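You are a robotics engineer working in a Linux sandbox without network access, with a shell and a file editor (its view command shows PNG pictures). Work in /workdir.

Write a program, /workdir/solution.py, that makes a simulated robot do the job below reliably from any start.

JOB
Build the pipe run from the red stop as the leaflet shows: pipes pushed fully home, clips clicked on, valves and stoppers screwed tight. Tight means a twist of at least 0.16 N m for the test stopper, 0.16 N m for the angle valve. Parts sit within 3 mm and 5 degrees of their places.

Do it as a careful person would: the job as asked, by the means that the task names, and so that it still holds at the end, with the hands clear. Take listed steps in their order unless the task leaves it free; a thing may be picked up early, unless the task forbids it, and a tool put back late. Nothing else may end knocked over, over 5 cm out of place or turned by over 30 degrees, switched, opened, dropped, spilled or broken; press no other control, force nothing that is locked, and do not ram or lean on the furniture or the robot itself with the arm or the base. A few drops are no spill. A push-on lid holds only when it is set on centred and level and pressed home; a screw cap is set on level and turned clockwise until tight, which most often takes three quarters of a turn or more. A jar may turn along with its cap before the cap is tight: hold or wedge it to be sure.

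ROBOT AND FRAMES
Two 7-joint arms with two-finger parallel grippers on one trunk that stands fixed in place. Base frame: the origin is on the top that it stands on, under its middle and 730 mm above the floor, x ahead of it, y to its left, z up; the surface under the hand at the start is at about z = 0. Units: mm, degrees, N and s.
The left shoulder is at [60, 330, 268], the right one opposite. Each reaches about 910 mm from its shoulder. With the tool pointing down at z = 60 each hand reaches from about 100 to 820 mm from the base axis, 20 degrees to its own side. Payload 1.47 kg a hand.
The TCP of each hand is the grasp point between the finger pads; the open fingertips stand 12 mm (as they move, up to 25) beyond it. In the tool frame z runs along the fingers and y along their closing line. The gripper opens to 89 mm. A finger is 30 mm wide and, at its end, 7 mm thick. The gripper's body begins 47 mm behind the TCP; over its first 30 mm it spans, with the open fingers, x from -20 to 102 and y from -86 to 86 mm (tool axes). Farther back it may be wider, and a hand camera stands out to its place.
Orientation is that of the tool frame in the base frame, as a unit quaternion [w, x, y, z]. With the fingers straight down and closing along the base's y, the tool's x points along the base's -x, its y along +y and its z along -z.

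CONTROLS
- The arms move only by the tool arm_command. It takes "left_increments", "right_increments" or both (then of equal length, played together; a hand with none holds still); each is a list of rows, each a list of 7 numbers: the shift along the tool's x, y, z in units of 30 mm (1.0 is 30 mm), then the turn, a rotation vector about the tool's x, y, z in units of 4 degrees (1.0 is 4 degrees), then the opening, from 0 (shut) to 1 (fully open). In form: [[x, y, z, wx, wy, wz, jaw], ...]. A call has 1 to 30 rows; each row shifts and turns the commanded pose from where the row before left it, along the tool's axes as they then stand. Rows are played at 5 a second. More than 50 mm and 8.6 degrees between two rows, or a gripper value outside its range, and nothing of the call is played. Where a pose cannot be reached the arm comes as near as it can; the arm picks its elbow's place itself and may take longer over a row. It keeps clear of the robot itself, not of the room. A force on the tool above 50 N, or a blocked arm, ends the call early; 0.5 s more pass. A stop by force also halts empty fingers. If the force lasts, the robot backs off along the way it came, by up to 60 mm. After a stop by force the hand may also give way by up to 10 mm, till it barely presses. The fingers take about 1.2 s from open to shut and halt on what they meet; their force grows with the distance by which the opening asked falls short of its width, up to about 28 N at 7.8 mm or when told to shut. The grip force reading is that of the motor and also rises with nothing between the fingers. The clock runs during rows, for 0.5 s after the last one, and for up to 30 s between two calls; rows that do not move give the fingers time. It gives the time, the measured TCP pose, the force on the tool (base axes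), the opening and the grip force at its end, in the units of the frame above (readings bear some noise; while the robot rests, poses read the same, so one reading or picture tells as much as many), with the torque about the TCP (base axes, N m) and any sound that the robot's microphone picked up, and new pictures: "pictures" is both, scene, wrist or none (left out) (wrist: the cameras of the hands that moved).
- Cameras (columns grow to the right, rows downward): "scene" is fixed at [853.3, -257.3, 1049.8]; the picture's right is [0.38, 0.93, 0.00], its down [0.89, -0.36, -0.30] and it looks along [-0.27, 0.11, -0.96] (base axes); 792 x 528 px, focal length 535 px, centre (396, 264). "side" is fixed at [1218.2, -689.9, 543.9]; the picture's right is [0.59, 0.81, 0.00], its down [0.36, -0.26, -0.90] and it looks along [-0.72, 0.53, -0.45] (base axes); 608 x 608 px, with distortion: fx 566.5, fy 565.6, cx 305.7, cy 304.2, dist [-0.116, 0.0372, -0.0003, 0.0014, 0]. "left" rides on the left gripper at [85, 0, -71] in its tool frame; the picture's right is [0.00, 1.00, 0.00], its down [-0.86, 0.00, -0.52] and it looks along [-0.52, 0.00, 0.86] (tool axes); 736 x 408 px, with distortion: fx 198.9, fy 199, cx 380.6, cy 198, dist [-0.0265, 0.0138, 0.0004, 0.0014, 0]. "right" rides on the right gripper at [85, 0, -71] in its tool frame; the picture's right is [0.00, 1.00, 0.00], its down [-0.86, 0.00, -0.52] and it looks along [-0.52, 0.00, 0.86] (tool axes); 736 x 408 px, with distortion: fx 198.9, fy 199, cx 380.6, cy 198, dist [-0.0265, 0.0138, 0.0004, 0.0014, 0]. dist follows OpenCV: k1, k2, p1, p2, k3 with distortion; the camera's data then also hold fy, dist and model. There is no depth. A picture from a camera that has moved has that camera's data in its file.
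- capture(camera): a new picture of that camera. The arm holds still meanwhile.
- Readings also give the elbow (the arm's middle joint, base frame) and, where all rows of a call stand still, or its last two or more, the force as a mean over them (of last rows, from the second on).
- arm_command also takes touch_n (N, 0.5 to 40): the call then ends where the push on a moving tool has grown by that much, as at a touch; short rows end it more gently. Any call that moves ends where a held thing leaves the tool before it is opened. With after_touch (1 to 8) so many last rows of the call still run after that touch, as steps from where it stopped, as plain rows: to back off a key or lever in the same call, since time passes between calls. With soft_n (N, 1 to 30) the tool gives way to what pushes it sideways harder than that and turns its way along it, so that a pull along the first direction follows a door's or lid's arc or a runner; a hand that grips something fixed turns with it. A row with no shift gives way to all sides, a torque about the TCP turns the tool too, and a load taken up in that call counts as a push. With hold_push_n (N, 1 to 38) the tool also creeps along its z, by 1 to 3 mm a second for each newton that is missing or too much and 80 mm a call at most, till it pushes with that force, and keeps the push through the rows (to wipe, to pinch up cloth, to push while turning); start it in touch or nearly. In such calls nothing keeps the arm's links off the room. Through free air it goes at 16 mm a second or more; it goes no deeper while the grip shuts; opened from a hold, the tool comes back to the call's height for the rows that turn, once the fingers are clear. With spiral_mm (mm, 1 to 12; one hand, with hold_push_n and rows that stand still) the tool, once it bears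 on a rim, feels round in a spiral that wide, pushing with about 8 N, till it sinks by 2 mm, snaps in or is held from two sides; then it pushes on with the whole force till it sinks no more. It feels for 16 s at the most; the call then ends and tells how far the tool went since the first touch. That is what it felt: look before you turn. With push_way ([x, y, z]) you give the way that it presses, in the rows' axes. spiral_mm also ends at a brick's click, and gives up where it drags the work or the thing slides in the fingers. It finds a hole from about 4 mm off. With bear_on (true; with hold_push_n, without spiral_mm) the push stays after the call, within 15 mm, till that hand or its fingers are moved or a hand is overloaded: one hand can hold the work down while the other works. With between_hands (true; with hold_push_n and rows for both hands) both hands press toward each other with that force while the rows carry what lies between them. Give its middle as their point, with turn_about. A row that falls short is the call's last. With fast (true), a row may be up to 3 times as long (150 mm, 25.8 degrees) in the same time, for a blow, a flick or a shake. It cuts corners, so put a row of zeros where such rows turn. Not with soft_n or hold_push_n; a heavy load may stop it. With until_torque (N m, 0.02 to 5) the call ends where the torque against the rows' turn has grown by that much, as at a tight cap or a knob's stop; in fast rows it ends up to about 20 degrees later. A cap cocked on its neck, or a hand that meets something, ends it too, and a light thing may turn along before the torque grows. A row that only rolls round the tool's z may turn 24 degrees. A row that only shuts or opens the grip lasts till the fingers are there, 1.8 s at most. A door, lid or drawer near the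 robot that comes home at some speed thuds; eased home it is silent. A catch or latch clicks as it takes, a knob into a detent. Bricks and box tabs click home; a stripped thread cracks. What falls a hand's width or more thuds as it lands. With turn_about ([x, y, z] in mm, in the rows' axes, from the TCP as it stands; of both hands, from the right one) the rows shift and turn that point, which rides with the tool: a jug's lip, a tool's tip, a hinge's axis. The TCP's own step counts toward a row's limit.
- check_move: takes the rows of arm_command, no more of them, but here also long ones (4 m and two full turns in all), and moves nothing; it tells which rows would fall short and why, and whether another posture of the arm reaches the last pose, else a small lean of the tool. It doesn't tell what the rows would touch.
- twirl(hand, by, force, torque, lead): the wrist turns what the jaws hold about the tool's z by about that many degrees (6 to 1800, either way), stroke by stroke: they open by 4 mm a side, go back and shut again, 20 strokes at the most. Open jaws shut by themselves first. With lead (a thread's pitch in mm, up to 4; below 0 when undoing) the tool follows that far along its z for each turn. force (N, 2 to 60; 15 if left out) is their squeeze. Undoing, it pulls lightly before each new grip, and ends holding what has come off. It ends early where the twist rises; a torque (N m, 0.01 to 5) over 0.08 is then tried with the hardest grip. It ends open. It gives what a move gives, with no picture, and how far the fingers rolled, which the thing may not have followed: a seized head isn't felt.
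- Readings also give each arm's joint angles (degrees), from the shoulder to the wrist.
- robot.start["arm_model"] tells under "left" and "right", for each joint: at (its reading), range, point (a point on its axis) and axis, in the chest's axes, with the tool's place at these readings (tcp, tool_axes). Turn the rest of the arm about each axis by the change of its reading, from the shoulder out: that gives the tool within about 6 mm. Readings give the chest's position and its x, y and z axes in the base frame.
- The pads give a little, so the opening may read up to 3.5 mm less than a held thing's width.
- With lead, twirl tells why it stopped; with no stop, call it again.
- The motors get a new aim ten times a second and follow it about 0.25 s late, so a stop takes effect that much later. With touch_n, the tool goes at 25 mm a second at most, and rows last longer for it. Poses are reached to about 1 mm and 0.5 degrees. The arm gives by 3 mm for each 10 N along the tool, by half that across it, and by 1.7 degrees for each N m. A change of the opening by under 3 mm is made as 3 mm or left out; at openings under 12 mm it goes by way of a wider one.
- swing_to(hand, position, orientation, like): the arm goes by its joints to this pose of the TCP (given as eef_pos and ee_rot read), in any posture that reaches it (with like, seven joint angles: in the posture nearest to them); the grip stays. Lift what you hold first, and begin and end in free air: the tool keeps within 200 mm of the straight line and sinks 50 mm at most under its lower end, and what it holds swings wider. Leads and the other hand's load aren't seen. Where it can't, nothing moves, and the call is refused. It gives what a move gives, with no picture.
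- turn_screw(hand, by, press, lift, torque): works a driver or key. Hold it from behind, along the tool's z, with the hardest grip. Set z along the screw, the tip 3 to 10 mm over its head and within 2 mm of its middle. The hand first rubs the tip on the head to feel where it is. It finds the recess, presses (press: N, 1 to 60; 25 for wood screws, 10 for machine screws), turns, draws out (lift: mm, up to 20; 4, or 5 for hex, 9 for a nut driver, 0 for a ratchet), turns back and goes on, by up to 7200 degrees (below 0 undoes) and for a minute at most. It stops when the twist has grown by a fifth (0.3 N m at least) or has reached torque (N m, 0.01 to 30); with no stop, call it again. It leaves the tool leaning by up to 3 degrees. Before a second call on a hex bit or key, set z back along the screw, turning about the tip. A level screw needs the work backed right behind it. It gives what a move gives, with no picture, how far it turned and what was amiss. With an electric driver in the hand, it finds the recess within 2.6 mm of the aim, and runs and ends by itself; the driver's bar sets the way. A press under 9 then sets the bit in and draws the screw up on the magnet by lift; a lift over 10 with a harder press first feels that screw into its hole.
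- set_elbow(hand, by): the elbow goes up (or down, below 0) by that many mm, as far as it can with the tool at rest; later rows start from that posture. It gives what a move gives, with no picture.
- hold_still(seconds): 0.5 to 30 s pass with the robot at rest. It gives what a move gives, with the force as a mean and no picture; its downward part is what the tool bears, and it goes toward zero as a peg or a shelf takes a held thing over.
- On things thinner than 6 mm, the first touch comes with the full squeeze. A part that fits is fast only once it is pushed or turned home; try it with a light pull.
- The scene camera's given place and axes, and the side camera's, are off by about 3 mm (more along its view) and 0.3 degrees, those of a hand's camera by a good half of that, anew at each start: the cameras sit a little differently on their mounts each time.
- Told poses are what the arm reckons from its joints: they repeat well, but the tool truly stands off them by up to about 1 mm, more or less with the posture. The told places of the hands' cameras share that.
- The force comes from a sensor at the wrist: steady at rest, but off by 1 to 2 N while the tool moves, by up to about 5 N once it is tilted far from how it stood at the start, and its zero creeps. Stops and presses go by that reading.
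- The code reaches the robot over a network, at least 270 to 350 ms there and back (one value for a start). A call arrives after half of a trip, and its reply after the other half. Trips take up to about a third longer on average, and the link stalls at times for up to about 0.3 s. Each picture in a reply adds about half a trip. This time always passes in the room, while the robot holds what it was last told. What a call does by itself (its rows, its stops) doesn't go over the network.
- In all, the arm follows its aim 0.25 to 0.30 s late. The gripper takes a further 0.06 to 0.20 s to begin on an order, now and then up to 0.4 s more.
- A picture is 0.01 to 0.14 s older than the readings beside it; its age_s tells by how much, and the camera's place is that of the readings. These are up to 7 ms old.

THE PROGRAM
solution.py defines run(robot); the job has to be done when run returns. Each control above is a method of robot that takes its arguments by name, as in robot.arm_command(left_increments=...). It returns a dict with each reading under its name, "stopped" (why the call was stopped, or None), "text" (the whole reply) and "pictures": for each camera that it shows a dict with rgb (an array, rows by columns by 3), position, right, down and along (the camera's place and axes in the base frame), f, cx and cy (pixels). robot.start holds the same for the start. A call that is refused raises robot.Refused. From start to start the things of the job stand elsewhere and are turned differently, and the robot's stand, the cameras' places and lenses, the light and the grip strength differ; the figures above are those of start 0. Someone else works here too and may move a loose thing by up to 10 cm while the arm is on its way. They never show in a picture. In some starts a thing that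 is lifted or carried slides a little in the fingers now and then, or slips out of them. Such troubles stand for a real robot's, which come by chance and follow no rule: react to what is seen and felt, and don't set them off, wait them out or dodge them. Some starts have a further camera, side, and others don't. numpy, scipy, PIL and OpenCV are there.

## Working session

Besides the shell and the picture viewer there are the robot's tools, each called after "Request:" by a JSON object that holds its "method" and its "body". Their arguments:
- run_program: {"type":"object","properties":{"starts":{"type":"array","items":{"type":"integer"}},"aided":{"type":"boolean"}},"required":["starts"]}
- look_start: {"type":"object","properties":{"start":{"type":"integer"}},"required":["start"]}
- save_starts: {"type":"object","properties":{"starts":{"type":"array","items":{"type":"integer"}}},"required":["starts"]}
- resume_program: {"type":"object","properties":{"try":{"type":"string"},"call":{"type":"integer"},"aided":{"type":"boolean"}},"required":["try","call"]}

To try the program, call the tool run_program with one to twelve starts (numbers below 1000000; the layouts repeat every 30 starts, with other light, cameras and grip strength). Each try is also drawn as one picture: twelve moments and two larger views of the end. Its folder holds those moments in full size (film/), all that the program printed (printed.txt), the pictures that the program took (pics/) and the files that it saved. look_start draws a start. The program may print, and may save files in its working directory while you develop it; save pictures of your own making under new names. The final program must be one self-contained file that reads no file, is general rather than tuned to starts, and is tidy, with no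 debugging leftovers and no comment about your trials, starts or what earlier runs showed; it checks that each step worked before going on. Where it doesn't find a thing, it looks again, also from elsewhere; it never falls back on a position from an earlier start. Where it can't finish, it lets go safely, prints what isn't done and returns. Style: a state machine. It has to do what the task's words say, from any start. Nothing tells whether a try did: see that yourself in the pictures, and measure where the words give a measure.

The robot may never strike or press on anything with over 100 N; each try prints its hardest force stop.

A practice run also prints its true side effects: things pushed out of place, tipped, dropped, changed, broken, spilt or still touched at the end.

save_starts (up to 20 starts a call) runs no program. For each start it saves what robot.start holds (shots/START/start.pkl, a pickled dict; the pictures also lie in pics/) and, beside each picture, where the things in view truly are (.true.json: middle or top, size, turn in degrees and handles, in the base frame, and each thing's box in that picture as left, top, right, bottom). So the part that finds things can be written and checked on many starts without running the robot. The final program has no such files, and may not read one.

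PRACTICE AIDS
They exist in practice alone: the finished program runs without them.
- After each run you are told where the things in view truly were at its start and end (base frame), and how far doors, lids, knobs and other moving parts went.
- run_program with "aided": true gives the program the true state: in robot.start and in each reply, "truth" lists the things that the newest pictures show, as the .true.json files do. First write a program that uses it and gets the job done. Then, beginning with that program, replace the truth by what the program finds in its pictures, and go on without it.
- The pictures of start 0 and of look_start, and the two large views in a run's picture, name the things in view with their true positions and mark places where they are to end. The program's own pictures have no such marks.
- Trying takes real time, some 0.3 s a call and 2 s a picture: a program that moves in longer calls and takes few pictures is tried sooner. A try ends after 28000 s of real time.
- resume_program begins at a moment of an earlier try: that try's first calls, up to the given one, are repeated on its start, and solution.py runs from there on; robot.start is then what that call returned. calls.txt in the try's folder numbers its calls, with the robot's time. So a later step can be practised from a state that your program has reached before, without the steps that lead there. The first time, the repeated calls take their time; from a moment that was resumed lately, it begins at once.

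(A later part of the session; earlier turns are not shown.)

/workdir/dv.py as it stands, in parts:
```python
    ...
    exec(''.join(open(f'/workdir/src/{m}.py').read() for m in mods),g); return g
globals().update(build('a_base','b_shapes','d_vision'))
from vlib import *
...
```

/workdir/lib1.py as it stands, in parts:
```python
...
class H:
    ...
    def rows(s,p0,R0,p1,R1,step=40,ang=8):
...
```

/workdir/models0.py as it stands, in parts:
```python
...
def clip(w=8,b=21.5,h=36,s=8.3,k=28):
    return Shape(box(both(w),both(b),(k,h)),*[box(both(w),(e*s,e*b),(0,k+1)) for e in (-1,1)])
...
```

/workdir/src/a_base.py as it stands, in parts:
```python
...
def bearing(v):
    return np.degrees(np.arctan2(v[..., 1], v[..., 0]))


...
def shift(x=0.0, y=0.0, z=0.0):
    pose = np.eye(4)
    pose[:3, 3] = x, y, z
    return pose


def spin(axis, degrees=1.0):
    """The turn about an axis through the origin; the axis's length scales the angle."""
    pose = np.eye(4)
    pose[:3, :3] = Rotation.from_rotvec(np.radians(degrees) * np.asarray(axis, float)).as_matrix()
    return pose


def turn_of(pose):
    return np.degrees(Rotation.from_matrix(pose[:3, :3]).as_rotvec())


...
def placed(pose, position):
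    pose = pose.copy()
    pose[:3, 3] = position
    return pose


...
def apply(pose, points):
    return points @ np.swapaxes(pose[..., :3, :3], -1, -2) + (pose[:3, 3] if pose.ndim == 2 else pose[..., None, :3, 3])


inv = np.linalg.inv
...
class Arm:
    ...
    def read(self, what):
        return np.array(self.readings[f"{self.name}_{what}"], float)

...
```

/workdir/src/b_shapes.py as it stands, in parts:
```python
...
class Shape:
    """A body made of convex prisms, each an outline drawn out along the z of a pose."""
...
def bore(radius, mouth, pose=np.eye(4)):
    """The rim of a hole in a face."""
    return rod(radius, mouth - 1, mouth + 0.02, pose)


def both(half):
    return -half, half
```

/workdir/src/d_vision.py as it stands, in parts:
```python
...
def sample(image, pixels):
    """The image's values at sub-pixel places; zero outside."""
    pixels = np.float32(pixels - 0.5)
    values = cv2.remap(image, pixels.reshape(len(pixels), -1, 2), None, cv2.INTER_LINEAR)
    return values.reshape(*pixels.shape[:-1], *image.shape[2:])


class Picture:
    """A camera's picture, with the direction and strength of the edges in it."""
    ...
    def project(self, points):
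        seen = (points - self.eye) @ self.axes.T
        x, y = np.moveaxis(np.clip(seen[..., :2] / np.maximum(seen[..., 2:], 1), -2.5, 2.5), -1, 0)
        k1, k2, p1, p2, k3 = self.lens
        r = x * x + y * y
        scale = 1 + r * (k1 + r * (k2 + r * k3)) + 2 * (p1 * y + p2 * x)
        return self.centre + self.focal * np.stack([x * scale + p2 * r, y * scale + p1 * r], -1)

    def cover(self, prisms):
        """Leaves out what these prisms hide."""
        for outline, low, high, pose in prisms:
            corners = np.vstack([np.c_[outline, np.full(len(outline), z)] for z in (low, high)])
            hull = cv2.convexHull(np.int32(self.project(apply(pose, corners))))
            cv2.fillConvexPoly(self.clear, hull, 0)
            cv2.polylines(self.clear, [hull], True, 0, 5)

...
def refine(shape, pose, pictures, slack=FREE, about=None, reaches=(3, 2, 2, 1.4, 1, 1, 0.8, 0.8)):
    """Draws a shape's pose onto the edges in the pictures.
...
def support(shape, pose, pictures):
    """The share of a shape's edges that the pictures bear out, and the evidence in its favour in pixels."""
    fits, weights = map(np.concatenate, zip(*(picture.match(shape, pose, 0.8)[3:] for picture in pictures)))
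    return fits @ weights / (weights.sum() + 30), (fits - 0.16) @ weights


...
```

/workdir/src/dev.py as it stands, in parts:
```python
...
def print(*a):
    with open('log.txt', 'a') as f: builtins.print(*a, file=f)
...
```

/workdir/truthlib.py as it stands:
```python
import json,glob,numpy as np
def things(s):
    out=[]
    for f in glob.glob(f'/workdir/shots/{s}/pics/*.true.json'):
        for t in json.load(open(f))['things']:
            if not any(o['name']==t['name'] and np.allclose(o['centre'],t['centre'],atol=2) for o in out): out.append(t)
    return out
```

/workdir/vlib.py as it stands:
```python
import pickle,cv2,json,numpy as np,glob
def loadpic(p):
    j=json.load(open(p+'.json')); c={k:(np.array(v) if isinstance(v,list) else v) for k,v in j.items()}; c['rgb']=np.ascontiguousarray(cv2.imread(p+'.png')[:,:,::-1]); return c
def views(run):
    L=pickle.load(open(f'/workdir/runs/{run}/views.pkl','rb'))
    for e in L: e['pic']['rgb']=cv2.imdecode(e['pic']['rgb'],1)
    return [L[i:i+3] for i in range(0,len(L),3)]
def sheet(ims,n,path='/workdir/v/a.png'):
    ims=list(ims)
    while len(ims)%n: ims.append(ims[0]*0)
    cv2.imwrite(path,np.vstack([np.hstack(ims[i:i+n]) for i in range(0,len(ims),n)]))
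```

```bash
cd /workdir && cat > src/c_models.py <<'E'


# -------------------------------------------------------- the things of the job
# The bench's and the rail's frames lie on the table, x along the run, away from the red stop.
# A part's frame lies at its foot, z up as it is to be fitted; a pipe's lies in its middle.

BOARD_TOP, RAIL_FLOOR, PIPE_HEIGHT, BLOCK_TOP = 12, 16, 36, 25
RAIL_ON_BENCH = shift(0, 70)
BLOCKS = [shift(x, -100) for x in (-300, -220, 220, 300)]
STATIONS = -190, -70, 50, 170    # where the fittings stand along the rail
SEATS = -130, -10, 110           # where the pipes' middles and the clips sit

BOARD = Shape(box(both(400), both(180), (0, BOARD_TOP)))
BLOCK = Shape(box(both(17), both(17), (BOARD_TOP, BLOCK_TOP)), bore(8.8, BLOCK_TOP))
CHOCKS = Shape(*[box((e * 188, e * 218), (70 + f * 28, 70 + f * 39.5), (BOARD_TOP, 18.5)) for e in both(1) for f in both(1)],
               *[box((e * 223.5, e * 235), (55, 85), (BOARD_TOP, 18.5)) for e in both(1)])
CRADLES = Shape(*[box((x + e - 4, x + e + 4), (-25 + f * 8, -25 + f * 12.4), (BOARD_TOP, 27.5))
                  for x in (-135, 0, 135) for e in both(34.4) for f in both(1)])
BENCH = Shape(*BOARD.prisms, *CHOCKS.prisms, *CRADLES.prisms, *[prism for at in BLOCKS for prism in BLOCK.at(at)])
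RAIL = Shape(box((-222, -208.1), both(26.8), (BOARD_TOP, 34)),
             *[box((-221, 222.4), (f * 23.9, f * 25.8), (24, 24.4)) for f in both(1)],
             *[box((x + e * 9.2, x + e * 11.4), both(22), (RAIL_FLOOR, 22)) for x in SEATS for e in both(1)],
             *[box((x - 3.9, x + 3.9), both(7.2), (RAIL_FLOOR, 28.7)) for x in SEATS], creases=False)


def fitting_shape(*ends):
    sockets = [shift(z=20) @ spin(Y, 90 * end) for end in ends]
    return Shape(rod(13.35, 32.5, 46), bore(10, 46), box(both(17.8), both(21.7), (0, 3.6)),
                 box(both(11.25), both(11.25), (2, 32.5)), *[bore(1.9, 3.6, shift(y=y)) for y in both(17)],
                 *[rod(11.25, 0, 29.9, socket) for socket in sockets])


TEE, ELBOW = fitting_shape(-1, 1), fitting_shape(1)
PIPE = Shape(rod(7.5, -47.5, 47.5, spin(Y, 90)))
CLIP = Shape(box(both(7.6), both(21.5), (28, 35.9)), *[box(both(7.6), (f * 8.5, f * 21.5), (0, 29)) for f in both(1)])
VALVE = Shape(rod(14.85, 46, 59), rod(11.8, 58, 61.9), bore(6, 61.9), rod(11.3, 17, 47), rod(14.5, 10.1, 18.2, sides=6),
              rod(7.6, 0, 11), rod(4.8, 0, 22.1, shift(z=32) @ spin(Y, 90)))
STOPPER = Shape(rod(13.8, 14, 42.1), rod(11.4, 41, 43.9), rod(14.3, 10, 14.8), rod(7.5, 0, 11))
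E
cat > /tmp/s11.py <<'E'
import sys; sys.path.insert(0,'/workdir')
from dv import *
from truthlib import things
def flat(p,T,z,sc=1.5,ex=(480,260)):
    g=np.mgrid[-ex[1]:ex[1]:sc,-ex[0]:ex[0]:sc]; P=apply(T,np.dstack([g[1],-g[0],np.full(g[0].shape,z)]))
    return sample(p.rgb,p.project(P))
ims=[]
for s in (3,7,11,12,16,19,21,24):
    p=Picture(loadpic(f'shots/{s}/pics/000_scene')); y0=[t for t in things(s) if 'rail' in t['name']][0]['centre'][1]
    ims.append(flat(p,shift(535,y0)@spin(Z,90),25,1.25)[:,:,::-1])
sheet(ims,2)
E
python3 /tmp/s11.py
```

```text
(no output)
```

View /workdir/v/a.png

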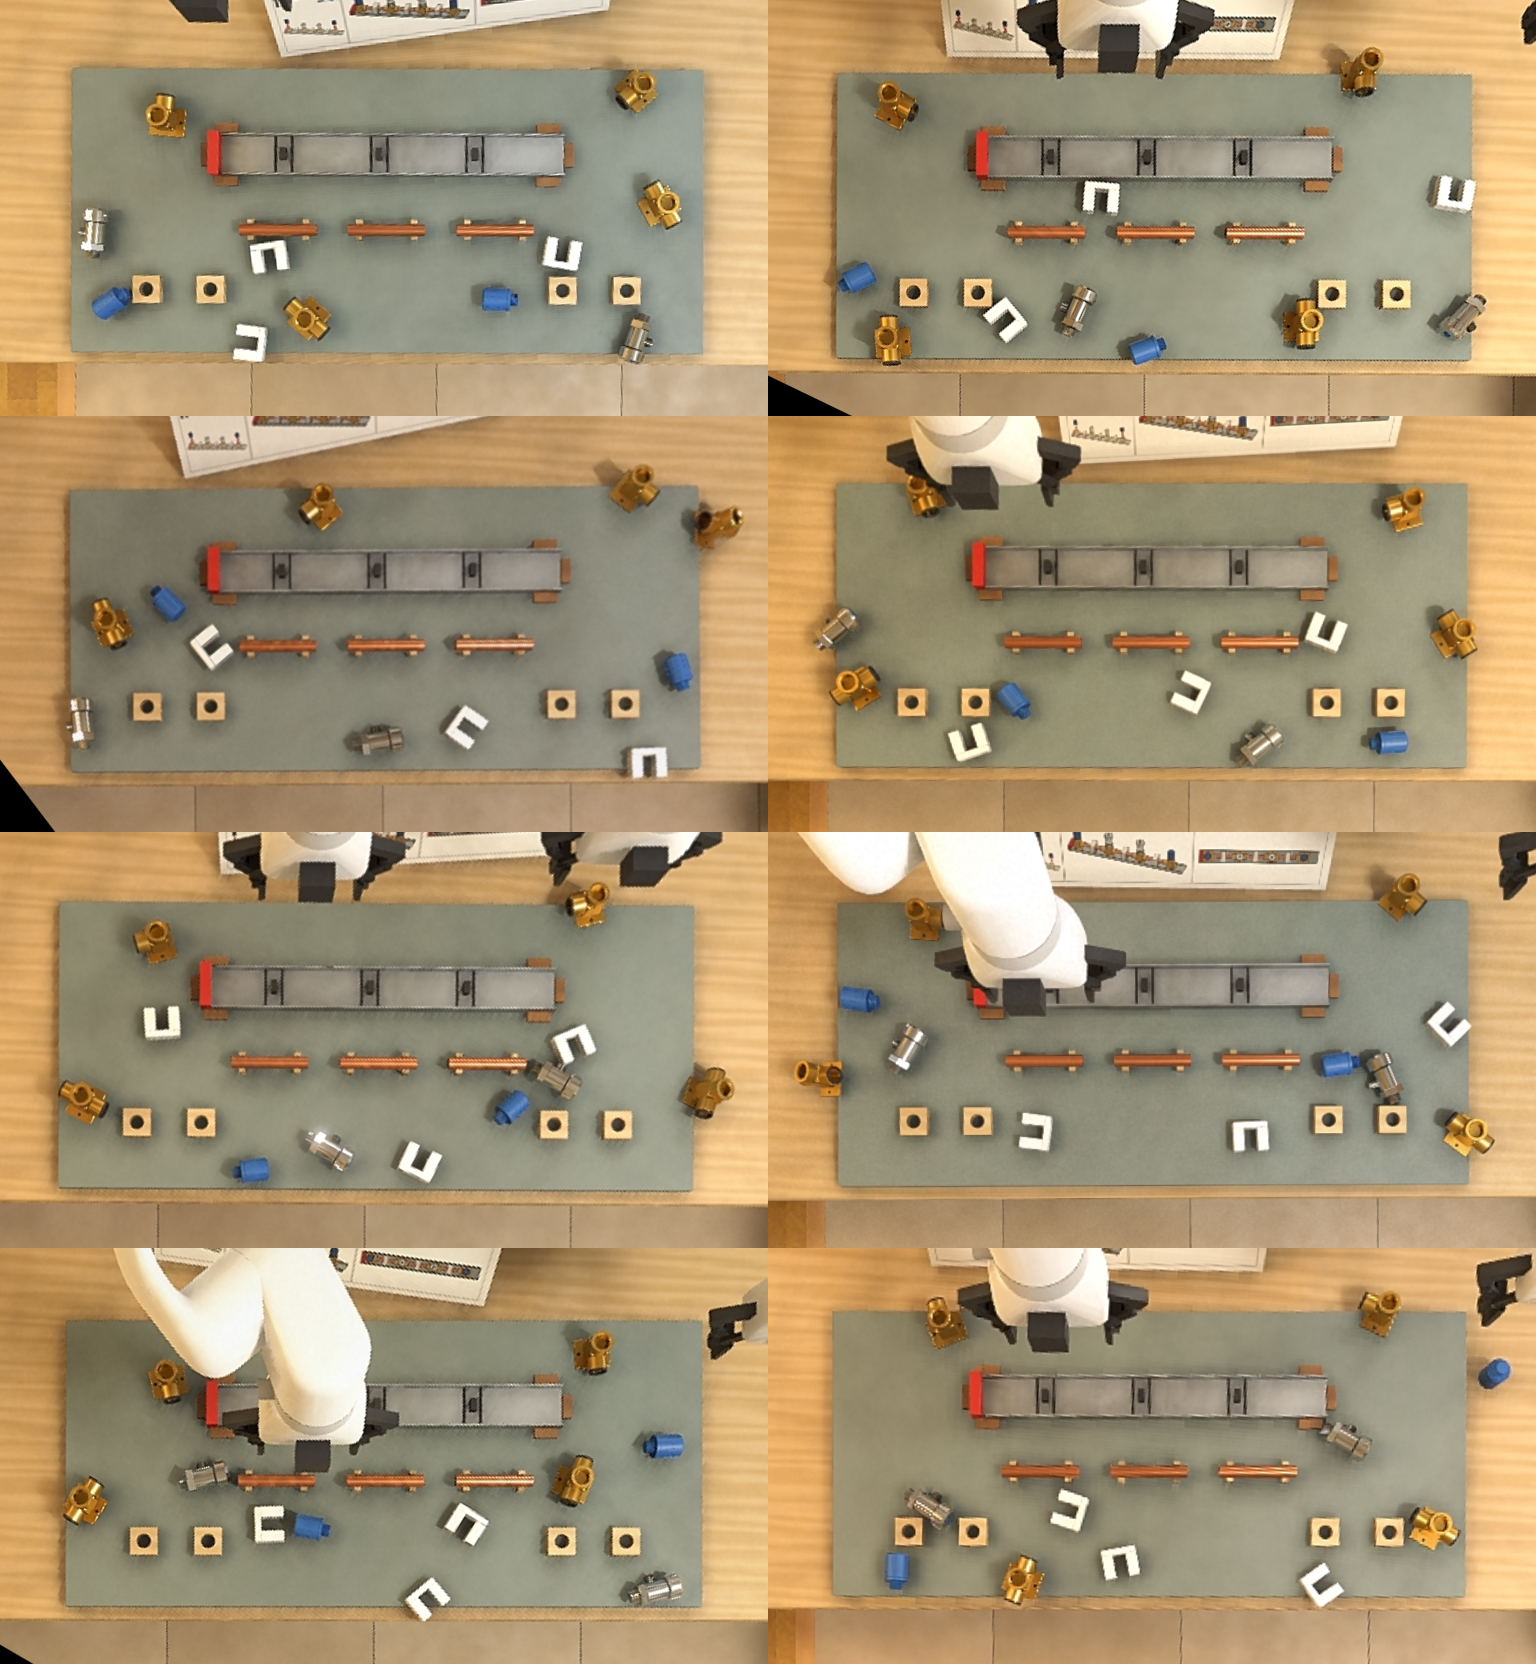

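```bash
cd /workdir && cat > src/e_survey.py <<'E'


# ------------------------------------------------------------------- survey

def grid(xs, ys, step, z=0.0):
    """Level points, x growing with the columns and y with the rows."""
    x, y = np.meshgrid(np.arange(*xs, step), np.arange(*ys, step))
    return np.dstack([x, y, np.full(x.shape, z)])


def tint(picture, points):
    """The logarithm of the colours that show at these points."""
    return np.log(np.float32(sample(picture.rgb, picture.project(points))) + 8)


def find_bench(picture):
    """The bench's pose as the picture shows it: a greenish oblong on warm wood, with the rail on it."""
    points = grid((100, 1000), (-850, 850), 5, BOARD_TOP)
    colours = tint(picture, points)
    warmth = colours[..., 0] - colours[..., 1]
    warmth = np.clip(warmth, *np.percentile(warmth, (15, 55)))
    finds = []
    for yaw in range(0, 180, 3):
        local = np.abs(apply(spin(Z, -yaw), grid((-480, 481), (-480, 481), 5)))
        beyond = np.maximum(local[..., 0] - 400, local[..., 1] - 180)
        response = cv2.filter2D(warmth, -1, np.float32(np.sign(beyond) * (np.abs(beyond) < 40)))
        x, y, _ = points.reshape(-1, 3)[response.argmax()]
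        finds.append((response.max(), yaw, x, y))
    _, yaw, x, y = max(finds)
    poses = [refine(BOARD, shift(x, y) @ spin(Z, yaw + turn), [picture], (9, 9, 0, 0, 0, 2), reaches=(5, 4, 3, 2))
             for turn in (0, 180)]
    poses = [refine(BENCH, pose, [picture], (3, 3, 6, 0.4, 0.4, 0.5)) for pose in poses]
    return max(poses, key=lambda pose: support(RAIL, pose @ RAIL_ON_BENCH, [picture])[1] + support(BENCH, pose, [picture])[1])
E
sed -i "s/build('a_base','b_shapes','d_vision')/build('a_base','b_shapes','c_models','d_vision','e_survey')/" dv.py
cat > /tmp/s12.py <<'E'
import sys,time; sys.path.insert(0,'/workdir')
from dv import *
from truthlib import things
np.set_printoptions(suppress=True,linewidth=200)
out={}
files=[(s,f'shots/{s}/pics/000_scene') for s in range(30)]+[(int(r.split('t')[-1]),r+'/pics/004_scene') for r in sorted(glob.glob('runs/02[78]*'))]
for s,f in files:
    if not os.path.exists(f+'.png'): f=sorted(glob.glob(f[:-9]+'*_scene.png'))[1][:-4]
    p=Picture(loadpic(f)); y0=[t for t in things(s) if 'rail' in t['name']][0]['centre'][1]; t0=time.time()
    B=find_bench(p); out[f]=(s,y0,B)
    print(s,(B[:3,3]-(535,y0,0)).round(1),turn_of(spin(Z,-90)@B).round(1),'%.2f %.2f %.1fs'%(support(BENCH,B,[p])[0],support(RAIL,B@RAIL_ON_BENCH,[p])[0],time.time()-t0),end=' | ' if len(out)%2 else '\n')
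pickle.dump(out,open('/tmp/bench.pkl','wb'))
E
python3 /tmp/s12.py
```

```text
0 [-3.5 -5.  -3.2] [0.  0.2 0.1] 0.58 0.52 0.7s | 1 [-2.1  4.1 -0. ] [-0.1 -0.1 -0.3] 0.56 0.50 0.7s
2 [ 0.4 -1.5  1.4] [ 0.   0.  -0.2] 0.59 0.55 0.7s | 3 [2.  2.9 0.8] [-0.  -0.  -0.2] 0.61 0.52 0.6s
4 [ 2.   5.7 -3.3] [-0.1 -0.1 -0.2] 0.54 0.49 0.7s | 5 [-9.4  0.9 -3.7] [ 0.2 -0.1  0.1] 0.64 0.50 0.7s
6 [-0.4  4.2 -4. ] [-0.1 -0.2  0.1] 0.62 0.50 0.6s | 7 [7.2 2.8 5.1] [-0.2 -0.2 -0.2] 0.60 0.55 0.6s
8 [ 2.9  3.5 -4.8] [ 0.  -0.  -0.4] 0.45 0.44 0.7s | 9 [ 1.1 -3.8 -1.3] [ 0.1 -0.2 -0. ] 0.52 0.44 0.8s
10 [-1.1 -4.2 -0. ] [-0.1  0.1  0.2] 0.62 0.58 0.7s | 11 [-0.   2.1 -5.5] [-0.3 -0.3  0.3] 0.57 0.52 0.7s
12 [-2.8 -1.6 -1.7] [ 0.2 -0.2 -0.1] 0.55 0.53 0.6s | 13 [ 5.9  6.9 -2.2] [-0.4 -0.2  0. ] 0.61 0.54 0.7s
14 [-0.4  3.3 -3.6] [-0.2  0.1 -0.3] 0.52 0.47 0.6s | 15 [-1.7  4.6  0.8] [-0.1  0.1 -0.4] 0.64 0.49 0.6s
16 [ 4.3 -8.4  3.5] [-0.   0.3 -0.3] 0.59 0.51 0.6s | 17 [-0.9 -7.4  0. ] [-0.3  0.1 -0.3] 0.51 0.44 0.6s
18 [-2.5  2.3  0.3] [-0.1  0.1 -0.1] 0.55 0.47 0.6s | 19 [ 0.2  0.3 -2.1] [-0.2 -0.1  0.3] 0.57 0.44 0.6s
20 [ 9.4  9.9 -5.6] [-0.3 -0.2 -0.2] 0.59 0.49 0.6s | 21 [6.5 0.1 5. ] [-0.1 -0.2 -0.1] 0.55 0.35 0.6s
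22 [ 1.8 -2.6 -1.5] [-0.1  0.3  0. ] 0.66 0.54 0.7s | 23 [-1.5  3.3  1.4] [ 0.3 -0.3  0.1] 0.55 0.48 0.7s
24 [-5.6 -4.2  2.4] [ 0.3 -0.  -0. ] 0.53 0.50 0.7s | 25 [-2.7 -1.5  3.6] [0.6 0.1 0.3] 0.56 0.50 0.7s
26 [-7.3  8.1 -5.2] [ 0.2 -0.4  0.2] 0.54 0.50 0.7s | 27 [-2.8  0.2 -1.7] [ 0.  -0.1  0.1] 0.62 0.47 0.7s
28 [ 2.4 -4.   1. ] [-0.1  0.2 -0.1] 0.57 0.50 0.7s | 29 [-6.9 -2.2 -3.3] [ 0.3 -0.   0.2] 0.63 0.54 0.7s
2 [ 0.5 -1.5  1.5] [ 0.  -0.  -0.2] 0.59 0.56 0.8s | 22 [ 1.8 -2.6 -1.5] [-0.1  0.3  0. ] 0.67 0.55 0.9s
13 [ 6.   6.9 -2.2] [-0.4 -0.2  0. ] 0.61 0.54 0.8s | 14 [-0.4  3.3 -3.6] [-0.2  0.1 -0.3] 0.51 0.47 0.7s
24 [-5.4 -4.2  2.7] [ 0.5 -0.  -0. ] 0.56 0.51 0.9s | 26 [-7.2  8.  -5.3] [ 0.1 -0.5  0.2] 0.54 0.52 0.6s
29 [-6.9 -2.2 -3.2] [ 0.3 -0.   0.2] 0.64 0.54 0.8s | 5 [-9.3  0.8 -3.7] [ 0.2 -0.1  0.1] 0.64 0.51 0.8s
```

```bash
cd /workdir && cat > /tmp/s13.py <<'E'
import sys,time; sys.path.insert(0,'/workdir')
from dv import *
from truthlib import things
import collections
np.set_printoptions(suppress=True,linewidth=200)
out=pickle.load(open('/tmp/bench.pkl','rb')); D=collections.defaultdict(list)
g=grid((-540,540),(-200,260),2,27)
for f,(s,y0,B) in list(out.items())[:30]:
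    p=Picture(loadpic(f)); c=tint(p,apply(B,g)); c-=np.median(c[(np.abs(g[...,0])<400)&(np.abs(g[...,1])<180)],0)
    F=np.dstack([c[...,1],c[...,0]-c[...,1],c[...,2]-c[...,1]])
    W=inv(shift(535,y0)@spin(Z,90))
    def at(name,xy,r): D[name].append(np.median(F[np.hypot(g[...,0]-xy[0],g[...,1]-xy[1])<r],0))
    for t in things(s):
        k=t['name'].split()[-1]
        if k in('rail','board','leaflet'): continue
        at(k,apply(W,np.array(t['centre'])),dict(pipe=6,clip=22).get(k,13))
    for n,xy,r in (('table',(490,0),15),('table',(-490,-50),15),('chock',(203,36),5),('stop',(-215,70),6),('rail',(50,70),15),('block',(232,-88),4),('floor',(0,-200),3)): at(n,xy,r)
for k,v in D.items(): print('%-8s'%k,*['%s %s'%(n,np.percentile(np.array(v)[:,i],(0,5,50,95,100)).round(2)) for i,n in enumerate('luv')])
E
python3 /tmp/s13.py
```

```text
elbow    l [-0.72 -0.62 -0.4  -0.07  0.59] u [0.02 0.29 0.36 0.4  0.43] v [-0.98 -0.95 -0.84 -0.67  0.11]
pipe     l [-0.48 -0.46 -0.31  0.04  0.12] u [0.18 0.29 0.52 0.57 0.6 ] v [-0.45 -0.42 -0.35 -0.17 -0.11]
tee      l [-0.67 -0.52 -0.33 -0.02  0.04] u [0.28 0.29 0.37 0.42 0.43] v [-1.04 -1.01 -0.86 -0.68 -0.64]
clip     l [0.31 0.42 0.52 0.57 0.6 ] u [-0.12 -0.05 -0.01  0.03  0.04] v [0.03 0.06 0.11 0.15 0.17]
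stopper  l [-0.42 -0.29 -0.2  -0.11 -0.07] u [-0.47 -0.46 -0.41 -0.36 -0.35] v [0.47 0.5  0.53 0.55 0.56]
valve    l [-0.33 -0.23 -0.11  0.08  0.24] u [0.03 0.04 0.09 0.15 0.18] v [-0.2  -0.15 -0.04  0.04  0.08]
table    l [0.12 0.15 0.28 0.38 0.41] u [0.01 0.09 0.18 0.24 0.25] v [-0.32 -0.31 -0.25 -0.16 -0.16]
chock    l [-0.28 -0.27 -0.2  -0.16 -0.14] u [0.3  0.31 0.32 0.33 0.34] v [-0.3  -0.29 -0.26 -0.23 -0.22]
stop     l [-0.96 -0.91 -0.86 -0.79 -0.78] u [0.18 1.15 1.24 1.31 1.32] v [-0.16 -0.15 -0.13 -0.09 -0.08]
rail     l [-0.04 -0.04  0.05  0.14  0.18] u [0.01 0.01 0.03 0.04 0.04] v [0.03 0.04 0.06 0.08 0.1 ]
block    l [0.3  0.33 0.37 0.43 0.44] u [0.01 0.07 0.13 0.16 0.16] v [-0.18 -0.17 -0.15 -0.13 -0.13]
floor    l [-0.05 -0.02  0.04  0.13  0.14] u [0.11 0.15 0.19 0.21 0.22] v [-0.28 -0.27 -0.22 -0.12 -0.05]
```

```bash
cd /workdir && cat >> src/e_survey.py <<'E'


def blur(image, sigma):
    return cv2.GaussianBlur(np.float32(image), (0, 0), sigma)


def grown(image, radius):
    return cv2.dilate(np.float32(image), cv2.getStructuringElement(cv2.MORPH_ELLIPSE, (2 * radius + 1,) * 2))


def colour_maps(picture, bench, points):
    """Where each material shows at these points of the bench's frame, judged against the board's own colour."""
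    board = apply(bench, grid((-390, 390), (-170, 170), 10, BOARD_TOP))
    grey = np.median(tint(picture, board)[sample(picture.clear, picture.project(board)) > 0.9], axis=0)
    red, light, blue = np.moveaxis(tint(picture, apply(bench, points)) - grey, -1, 0)
    red, blue = red - light, blue - light
    rough = np.hypot(*np.gradient(blur(light, 0.6)))
    return dict(brass=(blue < -0.55) & (red < 0.62), copper=(red > 0.38) & (red < 0.8) & (blue > -0.55),
                blue=(blue > 0.3) & (red < -0.2), white=(light > 0.3) & (red < 0.07) & (blue > 0),
                chrome=np.clip(rough / 0.04 - 1, 0, 1))


def find_leaflet(picture, bench):
    """The pose of the leaflet's lower edge in the bench's frame, or None."""
    points = grid((-500, 500), (150, 420), 2)
    white = np.uint8(colour_maps(picture, bench, points)["white"])
    _, labels, stats, _ = cv2.connectedComponentsWithStats(white)
    wide = [label for label, stat in enumerate(stats) if label and stat[cv2.CC_STAT_WIDTH] > 150]
    if not wide:
        return None
    sheet = points[np.isin(labels, wide)]
    left, right = (sheet[np.argmax(sheet @ (way, -1.5, 0))] for way in (-1, 1))
    return placed(spin(Z, bearing(right - left)), (left + right) / 2)


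def find_spots(picture, bench, known):
    """The places in the bench's frame where each material shows beside the known prisms, the likeliest first."""
    picture.cover([(outline, low, high, bench @ pose) for outline, low, high, pose in known])
    points = grid((-580, 580), (-206, 300), 2, 28)
    free = sample(picture.clear, picture.project(apply(bench, points)))
    maps, spots = colour_maps(picture, bench, points), {}
    for material, size, least in (("blue", 5, 0.2), ("brass", 6, 0.2), ("copper", 9, 0.1), ("white", 8, 0.25),
                                  ("chrome", 7, 0.15)):
        shown = maps[material] * free
        density = blur(shown, size)
        peaks = np.argwhere((density == grown(density, 14)) & (density > least))
        spots[material] = []
        for peak in sorted(map(tuple, peaks), key=lambda peak: -density[peak]):
            place = points[peak]
            for _ in range(4):
                near = shown * (np.linalg.norm(points - place, axis=-1) < (55 if material == "copper" else 32))
                place = np.average(points, (0, 1), near + 1e-9)
            if all(np.linalg.norm(place - other) > 25 for other in spots[material]):
                spots[material].append(place)
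        if material != "white":
            free = free * (1 - grown(blur(maps[material], 1.5) > 0.5, 3))
    return spots
E
cat >> src/c_models.py <<'E'
E
python3 - <<'E'
s=open('/workdir/src/c_models.py').read()
s=s.replace("\n\ndef fitting_shape",'''LEAFLET = Shape((np.array([(-6.0, 0), (200, 0), (200, 275), (125, 275)]), -216, 216, spin(Y, 90) @ spin(Z, 90)))


def fitting_shape''',1).replace("creases=False)\n\nLEAF","creases=False)\nLEAF")
open('/workdir/src/c_models.py','w').write(s)
E
cat > /tmp/s14.py <<'E'
import sys,time; sys.path.insert(0,'/workdir')
from dv import *
from truthlib import things
np.set_printoptions(suppress=True,linewidth=200)
out=pickle.load(open('/tmp/bench.pkl','rb'))
MAT=dict(elbow='brass',tee='brass',pipe='copper',clip='white',stopper='blue',valve='chrome')
for f,(s,y0,B) in list(out.items()):
    p=Picture(loadpic(f)); W=inv(shift(535,y0)@spin(Z,90)); t0=time.time()
    Lf=find_leaflet(p,B); known=BENCH.prisms[1:]+tuple(RAIL.at(RAIL_ON_BENCH))+(tuple(LEAFLET.at(Lf)) if Lf is not None else ())
    S=find_spots(p,B,known); txt=''
    T=things(s)
    for m in S:
        tr=[apply(W,np.array(t['centre'])) for t in T if MAT.get(t['name'].split()[-1])==m]; r=[]
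        for c in tr:
            d=[np.linalg.norm((c-q)[:2]) for q in S[m]] or [999]; k=int(np.argmin(d)); r.append('%d%s'%(d[k],'' if k<len(tr) else '#%d'%k))
        txt+=' %s[%d] %s;'%(m[:2],len(S[m]),' '.join(r))
    lf=[t for t in T if 'leaf' in t['name']]
    print(s,txt,'' if Lf is None else np.r_[apply(Lf,np.array([0,96,0]))[:2],turn_of(Lf)[2]].round(),np.r_[apply(W,np.array(lf[0]['centre']))[:2],lf[0]['yaw']].round() if lf else '')
print(time.time()-t0)
E
python3 /tmp/s14.py
```

```text
0  bl[2] 1 2; br[5] 6 1 2 7; co[3] 1 2 2; wh[4] 0#3 2 1; ch[25] 4#5 7; [ 99. 339.   4.] 
1  bl[2] 2 2; br[6] 6 2 1 5; co[3] 1 1 2; wh[4] 2 1 0#3; ch[18] 5 10#3; [ -2. 319.   2.] [ -2. 313.  93.]
2  bl[2] 3 1; br[6] 3 0 1 3; co[3] 1 1 0; wh[4] 1 2 0#3; ch[24] 5 2#2; [-40. 312.   1.] [-41. 306.  91.]
3  bl[2] 1 2; br[6] 4 0 3 4#4; co[3] 1 0 3; wh[4] 1#3 1 1; ch[12] 1 11; [ 58. 325.   8.] [ 58. 322.  98.]
4  bl[2] 2 2; br[5] 4 1 6 4; co[2] 1 1 136; wh[3] 2 0 1; ch[18] 5#4 5#7; [  7. 325.  -4.] [-63. 309.  91.]
5  bl[2] 2 2; br[4] 3 2 2 3; co[2] 1 3 138; wh[7] 0#4 1#5 1#6; ch[34] 11#2 2#4;  
6  bl[2] 3 3; br[4] 5 2 2 5; co[3] 2 1 1; wh[5] 2#3 1#4 3; ch[21] 7#2 1;  [ 27. 330.  90.]
7  bl[2] 1 1; br[4] 4 0 4 6; co[3] 1 1 4; wh[7] 1#6 2#5 2#4; ch[34] 6 10#4;  
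8  bl[2] 2 3; br[6] 4#5 2 2 3#4; co[3] 0 0 0; wh[6] 1#3 1 1; ch[22] 7 5; [-311.  308.  -17.] [-62. 325.  90.]
9  bl[2] 3 3; br[9] 7 2 0 9; co[3] 0 0 0; wh[7] 1#5 2#4 0#6; ch[17] 1#3 14; [-91. 323.   1.] [-25. 332.  88.]
10  bl[2] 2 9; br[4] 4 3 4 8; co[2] 2 3 136; wh[3] 1 3 1; ch[30] 6#2 9; [-60. 334.  -2.] [-72. 313.  92.]
11  bl[2] 3 2; br[4] 5 1 3 4; co[2] 2 2 137; wh[3] 1 0 1; ch[21] 4 3#3; [-67. 336.  11.] [-66. 332. 101.]
12  bl[2] 1 2; br[6] 5 2 1 5; co[3] 1 1 1; wh[4] 1 2 1#3; ch[22] 4#4 5; [105. 319.   3.] 
13  bl[2] 4 3; br[4] 3 2 3 3; co[3] 1 1 1; wh[4] 3 0 1#3; ch[23] 7 9; [  3. 304.   1.] [  3. 296.  91.]
14  bl[2] 2 1; br[6] 4 2 1 5; co[3] 1 1 1; wh[4] 1 1#3 2; ch[13] 8#2 6; [-14. 326.   8.] [ 33. 328.  98.]
15  bl[2] 3 3; br[4] 6 2 2 6; co[3] 2 1 3; wh[3] 2 1 1; ch[17] 10 12; [ 33. 315.   5.] [ 31. 309.  95.]
16  bl[2] 3 3; br[4] 3 2 4 4; co[3] 1 2 3; wh[8] 1#6 2#7 1#5; ch[28] 4#6 30#2;  
17  bl[2] 3 3; br[5] 184 3 2 13#4; co[3] 1 2 0; wh[9] 1#6 1#8 1#7; ch[29] 7 3#4; [-14. 335.  -3.] [ -7. 313.  92.]
18  bl[2] 2 3; br[4] 8 3 6 5; co[3] 1 1 2; wh[8] 1#7 2#5 1#6; ch[22] 7#3 5;  [-68. 327.  85.]
19  bl[2] 1 1; br[6] 4 1 2 4; co[3] 1 0 2; wh[7] 1#6 2#4 1#5; ch[28] 4 10#3; [-75. 298.   0.] 
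20  bl[2] 3 1; br[6] 6#4 0 2 4; co[3] 2 1 2; wh[6] 1#4 2#3 1#5; ch[14] 4#2 8; [-217.  305.  -21.] [ 50. 331.  94.]
21  bl[2] 2 1; br[4] 3 1 2 4; co[3] 3 2 2; wh[6] 0 1#3 0#4; ch[30] 7#4 0; [-128.  246.    0.] 
22  bl[2] 2 2; br[4] 3 2 5 5; co[3] 1 3 6; wh[8] 1#5 0#7 0#6; ch[34] 12 8;  [  9. 319.  83.]
23  bl[2] 3 2; br[6] 4 2 2 2; co[3] 2 0 0; wh[6] 0#4 1#3 0#5; ch[19] 4 12; [-146.  344.    1.] [-45. 331.  95.]
24  bl[2] 2 1; br[6] 4 1 2 3; co[3] 1 1 0; wh[5] 1#4 1#3 1; ch[21] 8 2#4; [-28. 315.  10.] 
25  bl[2] 3 3; br[7] 5 2 1 8; co[3] 1 0 3; wh[3] 2 4 0; ch[19] 2#2 6; [ 53. 341.  -2.] 
26  bl[2] 3 2; br[6] 11#5 1 1 5; co[3] 1 1 5; wh[6] 1#3 0#4 3#5; ch[24] 1#2 10; [-99. 378.  -6.] 
27  bl[2] 2 1; br[4] 4 2 3 3; co[3] 1 1 3; wh[4] 1 2 4#3; ch[25] 4#2 8; [ 76. 337.   8.] 
28  bl[2] 2 2; br[5] 4 4 3 5; co[3] 1 1 3; wh[5] 3 1#3 1#4; ch[23] 1#5 6; [ -9. 378.  -1.] 
29  bl[2] 2 0; br[4] 4 0 3 6; co[2] 1 7 141; wh[4] 0#3 1 1; ch[22] 7 10; [ 65. 321.  10.] 
2  bl[2] 3 1; br[6] 3 0 1 4; co[3] 0 1 2; wh[3] 1 2 0; ch[20] 5 3; [-41. 311.   1.] [-41. 306.  91.]
22  bl[2] 2 2; br[4] 3 2 5 5; co[3] 1 3 2; wh[3] 1 0 1; ch[23] 12 8; [ 11. 325.  -8.] [  9. 319.  83.]
13  bl[2] 4 3; br[4] 3 1 3 3; co[3] 1 1 1; wh[3] 3 0 1; ch[21] 8 9; [  4. 303.   1.] [  3. 296.  91.]
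14  bl[2] 2 1; br[6] 4 2 2 4; co[3] 1 1 1; wh[3] 1 1 2; ch[12] 9 7; [ 33. 334.   9.] [ 33. 328.  98.]
24  bl[2] 2 1; br[6] 4 1 2 3; co[3] 1 0 1; wh[4] 1#3 2 1; ch[15] 9 3#3; [-19. 340.  -2.] 
26  bl[2] 3 2; br[6] 4 1 1 5; co[3] 2 1 4; wh[3] 1 0 3; ch[16] 1 10; [-69. 344.   2.] 
29  bl[2] 2 0; br[4] 4 1 3 7; co[2] 1 8 142; wh[3] 0 0 0; ch[18] 7 8; [ -4. 336.   2.] 
5  bl[2] 2 3; br[4] 3 2 3 4; co[2] 1 4 139; wh[3] 0 1 1; ch[25] 9 2; [102. 333.  -8.] 
1.4021434783935547
```

```bash
cd /workdir && cat > /tmp/s15.py <<'E'
import sys,time; sys.path.insert(0,'/workdir')
from dv import *
out=pickle.load(open('/tmp/bench.pkl','rb')); ims=[]
for f,(s,y0,B) in list(out.items())[30:]:
    if s not in(5,29,24): continue
    p=Picture(loadpic(f)); Lf=find_leaflet(p,B); known=BENCH.prisms[1:]+tuple(RAIL.at(RAIL_ON_BENCH))+tuple(LEAFLET.at(Lf))
    S=find_spots(p,B,known); g=grid((-580,580),(-206,300),2,28); px=p.project(apply(B,g)); m=colour_maps(p,B,g); free=sample(p.clear,px)
    a=sample(p.rgb,px)[:,:,::-1].copy(); b=np.uint8(np.dstack([m['chrome']*free,m['brass']*free,m['copper']*free])*255)
    for k,q in enumerate(S['chrome'][:8]): cv2.putText(a,str(k),(int((q[0]+580)/2)-4,int((q[1]+206)/2)+4),0,.5,(0,0,255),2)
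    ims+=[cv2.resize(x,None,fx=1.4,fy=1.4) for x in(a,b)]
sheet(ims,2)
E
python3 /tmp/s15.py
```

```text
(no output)
```

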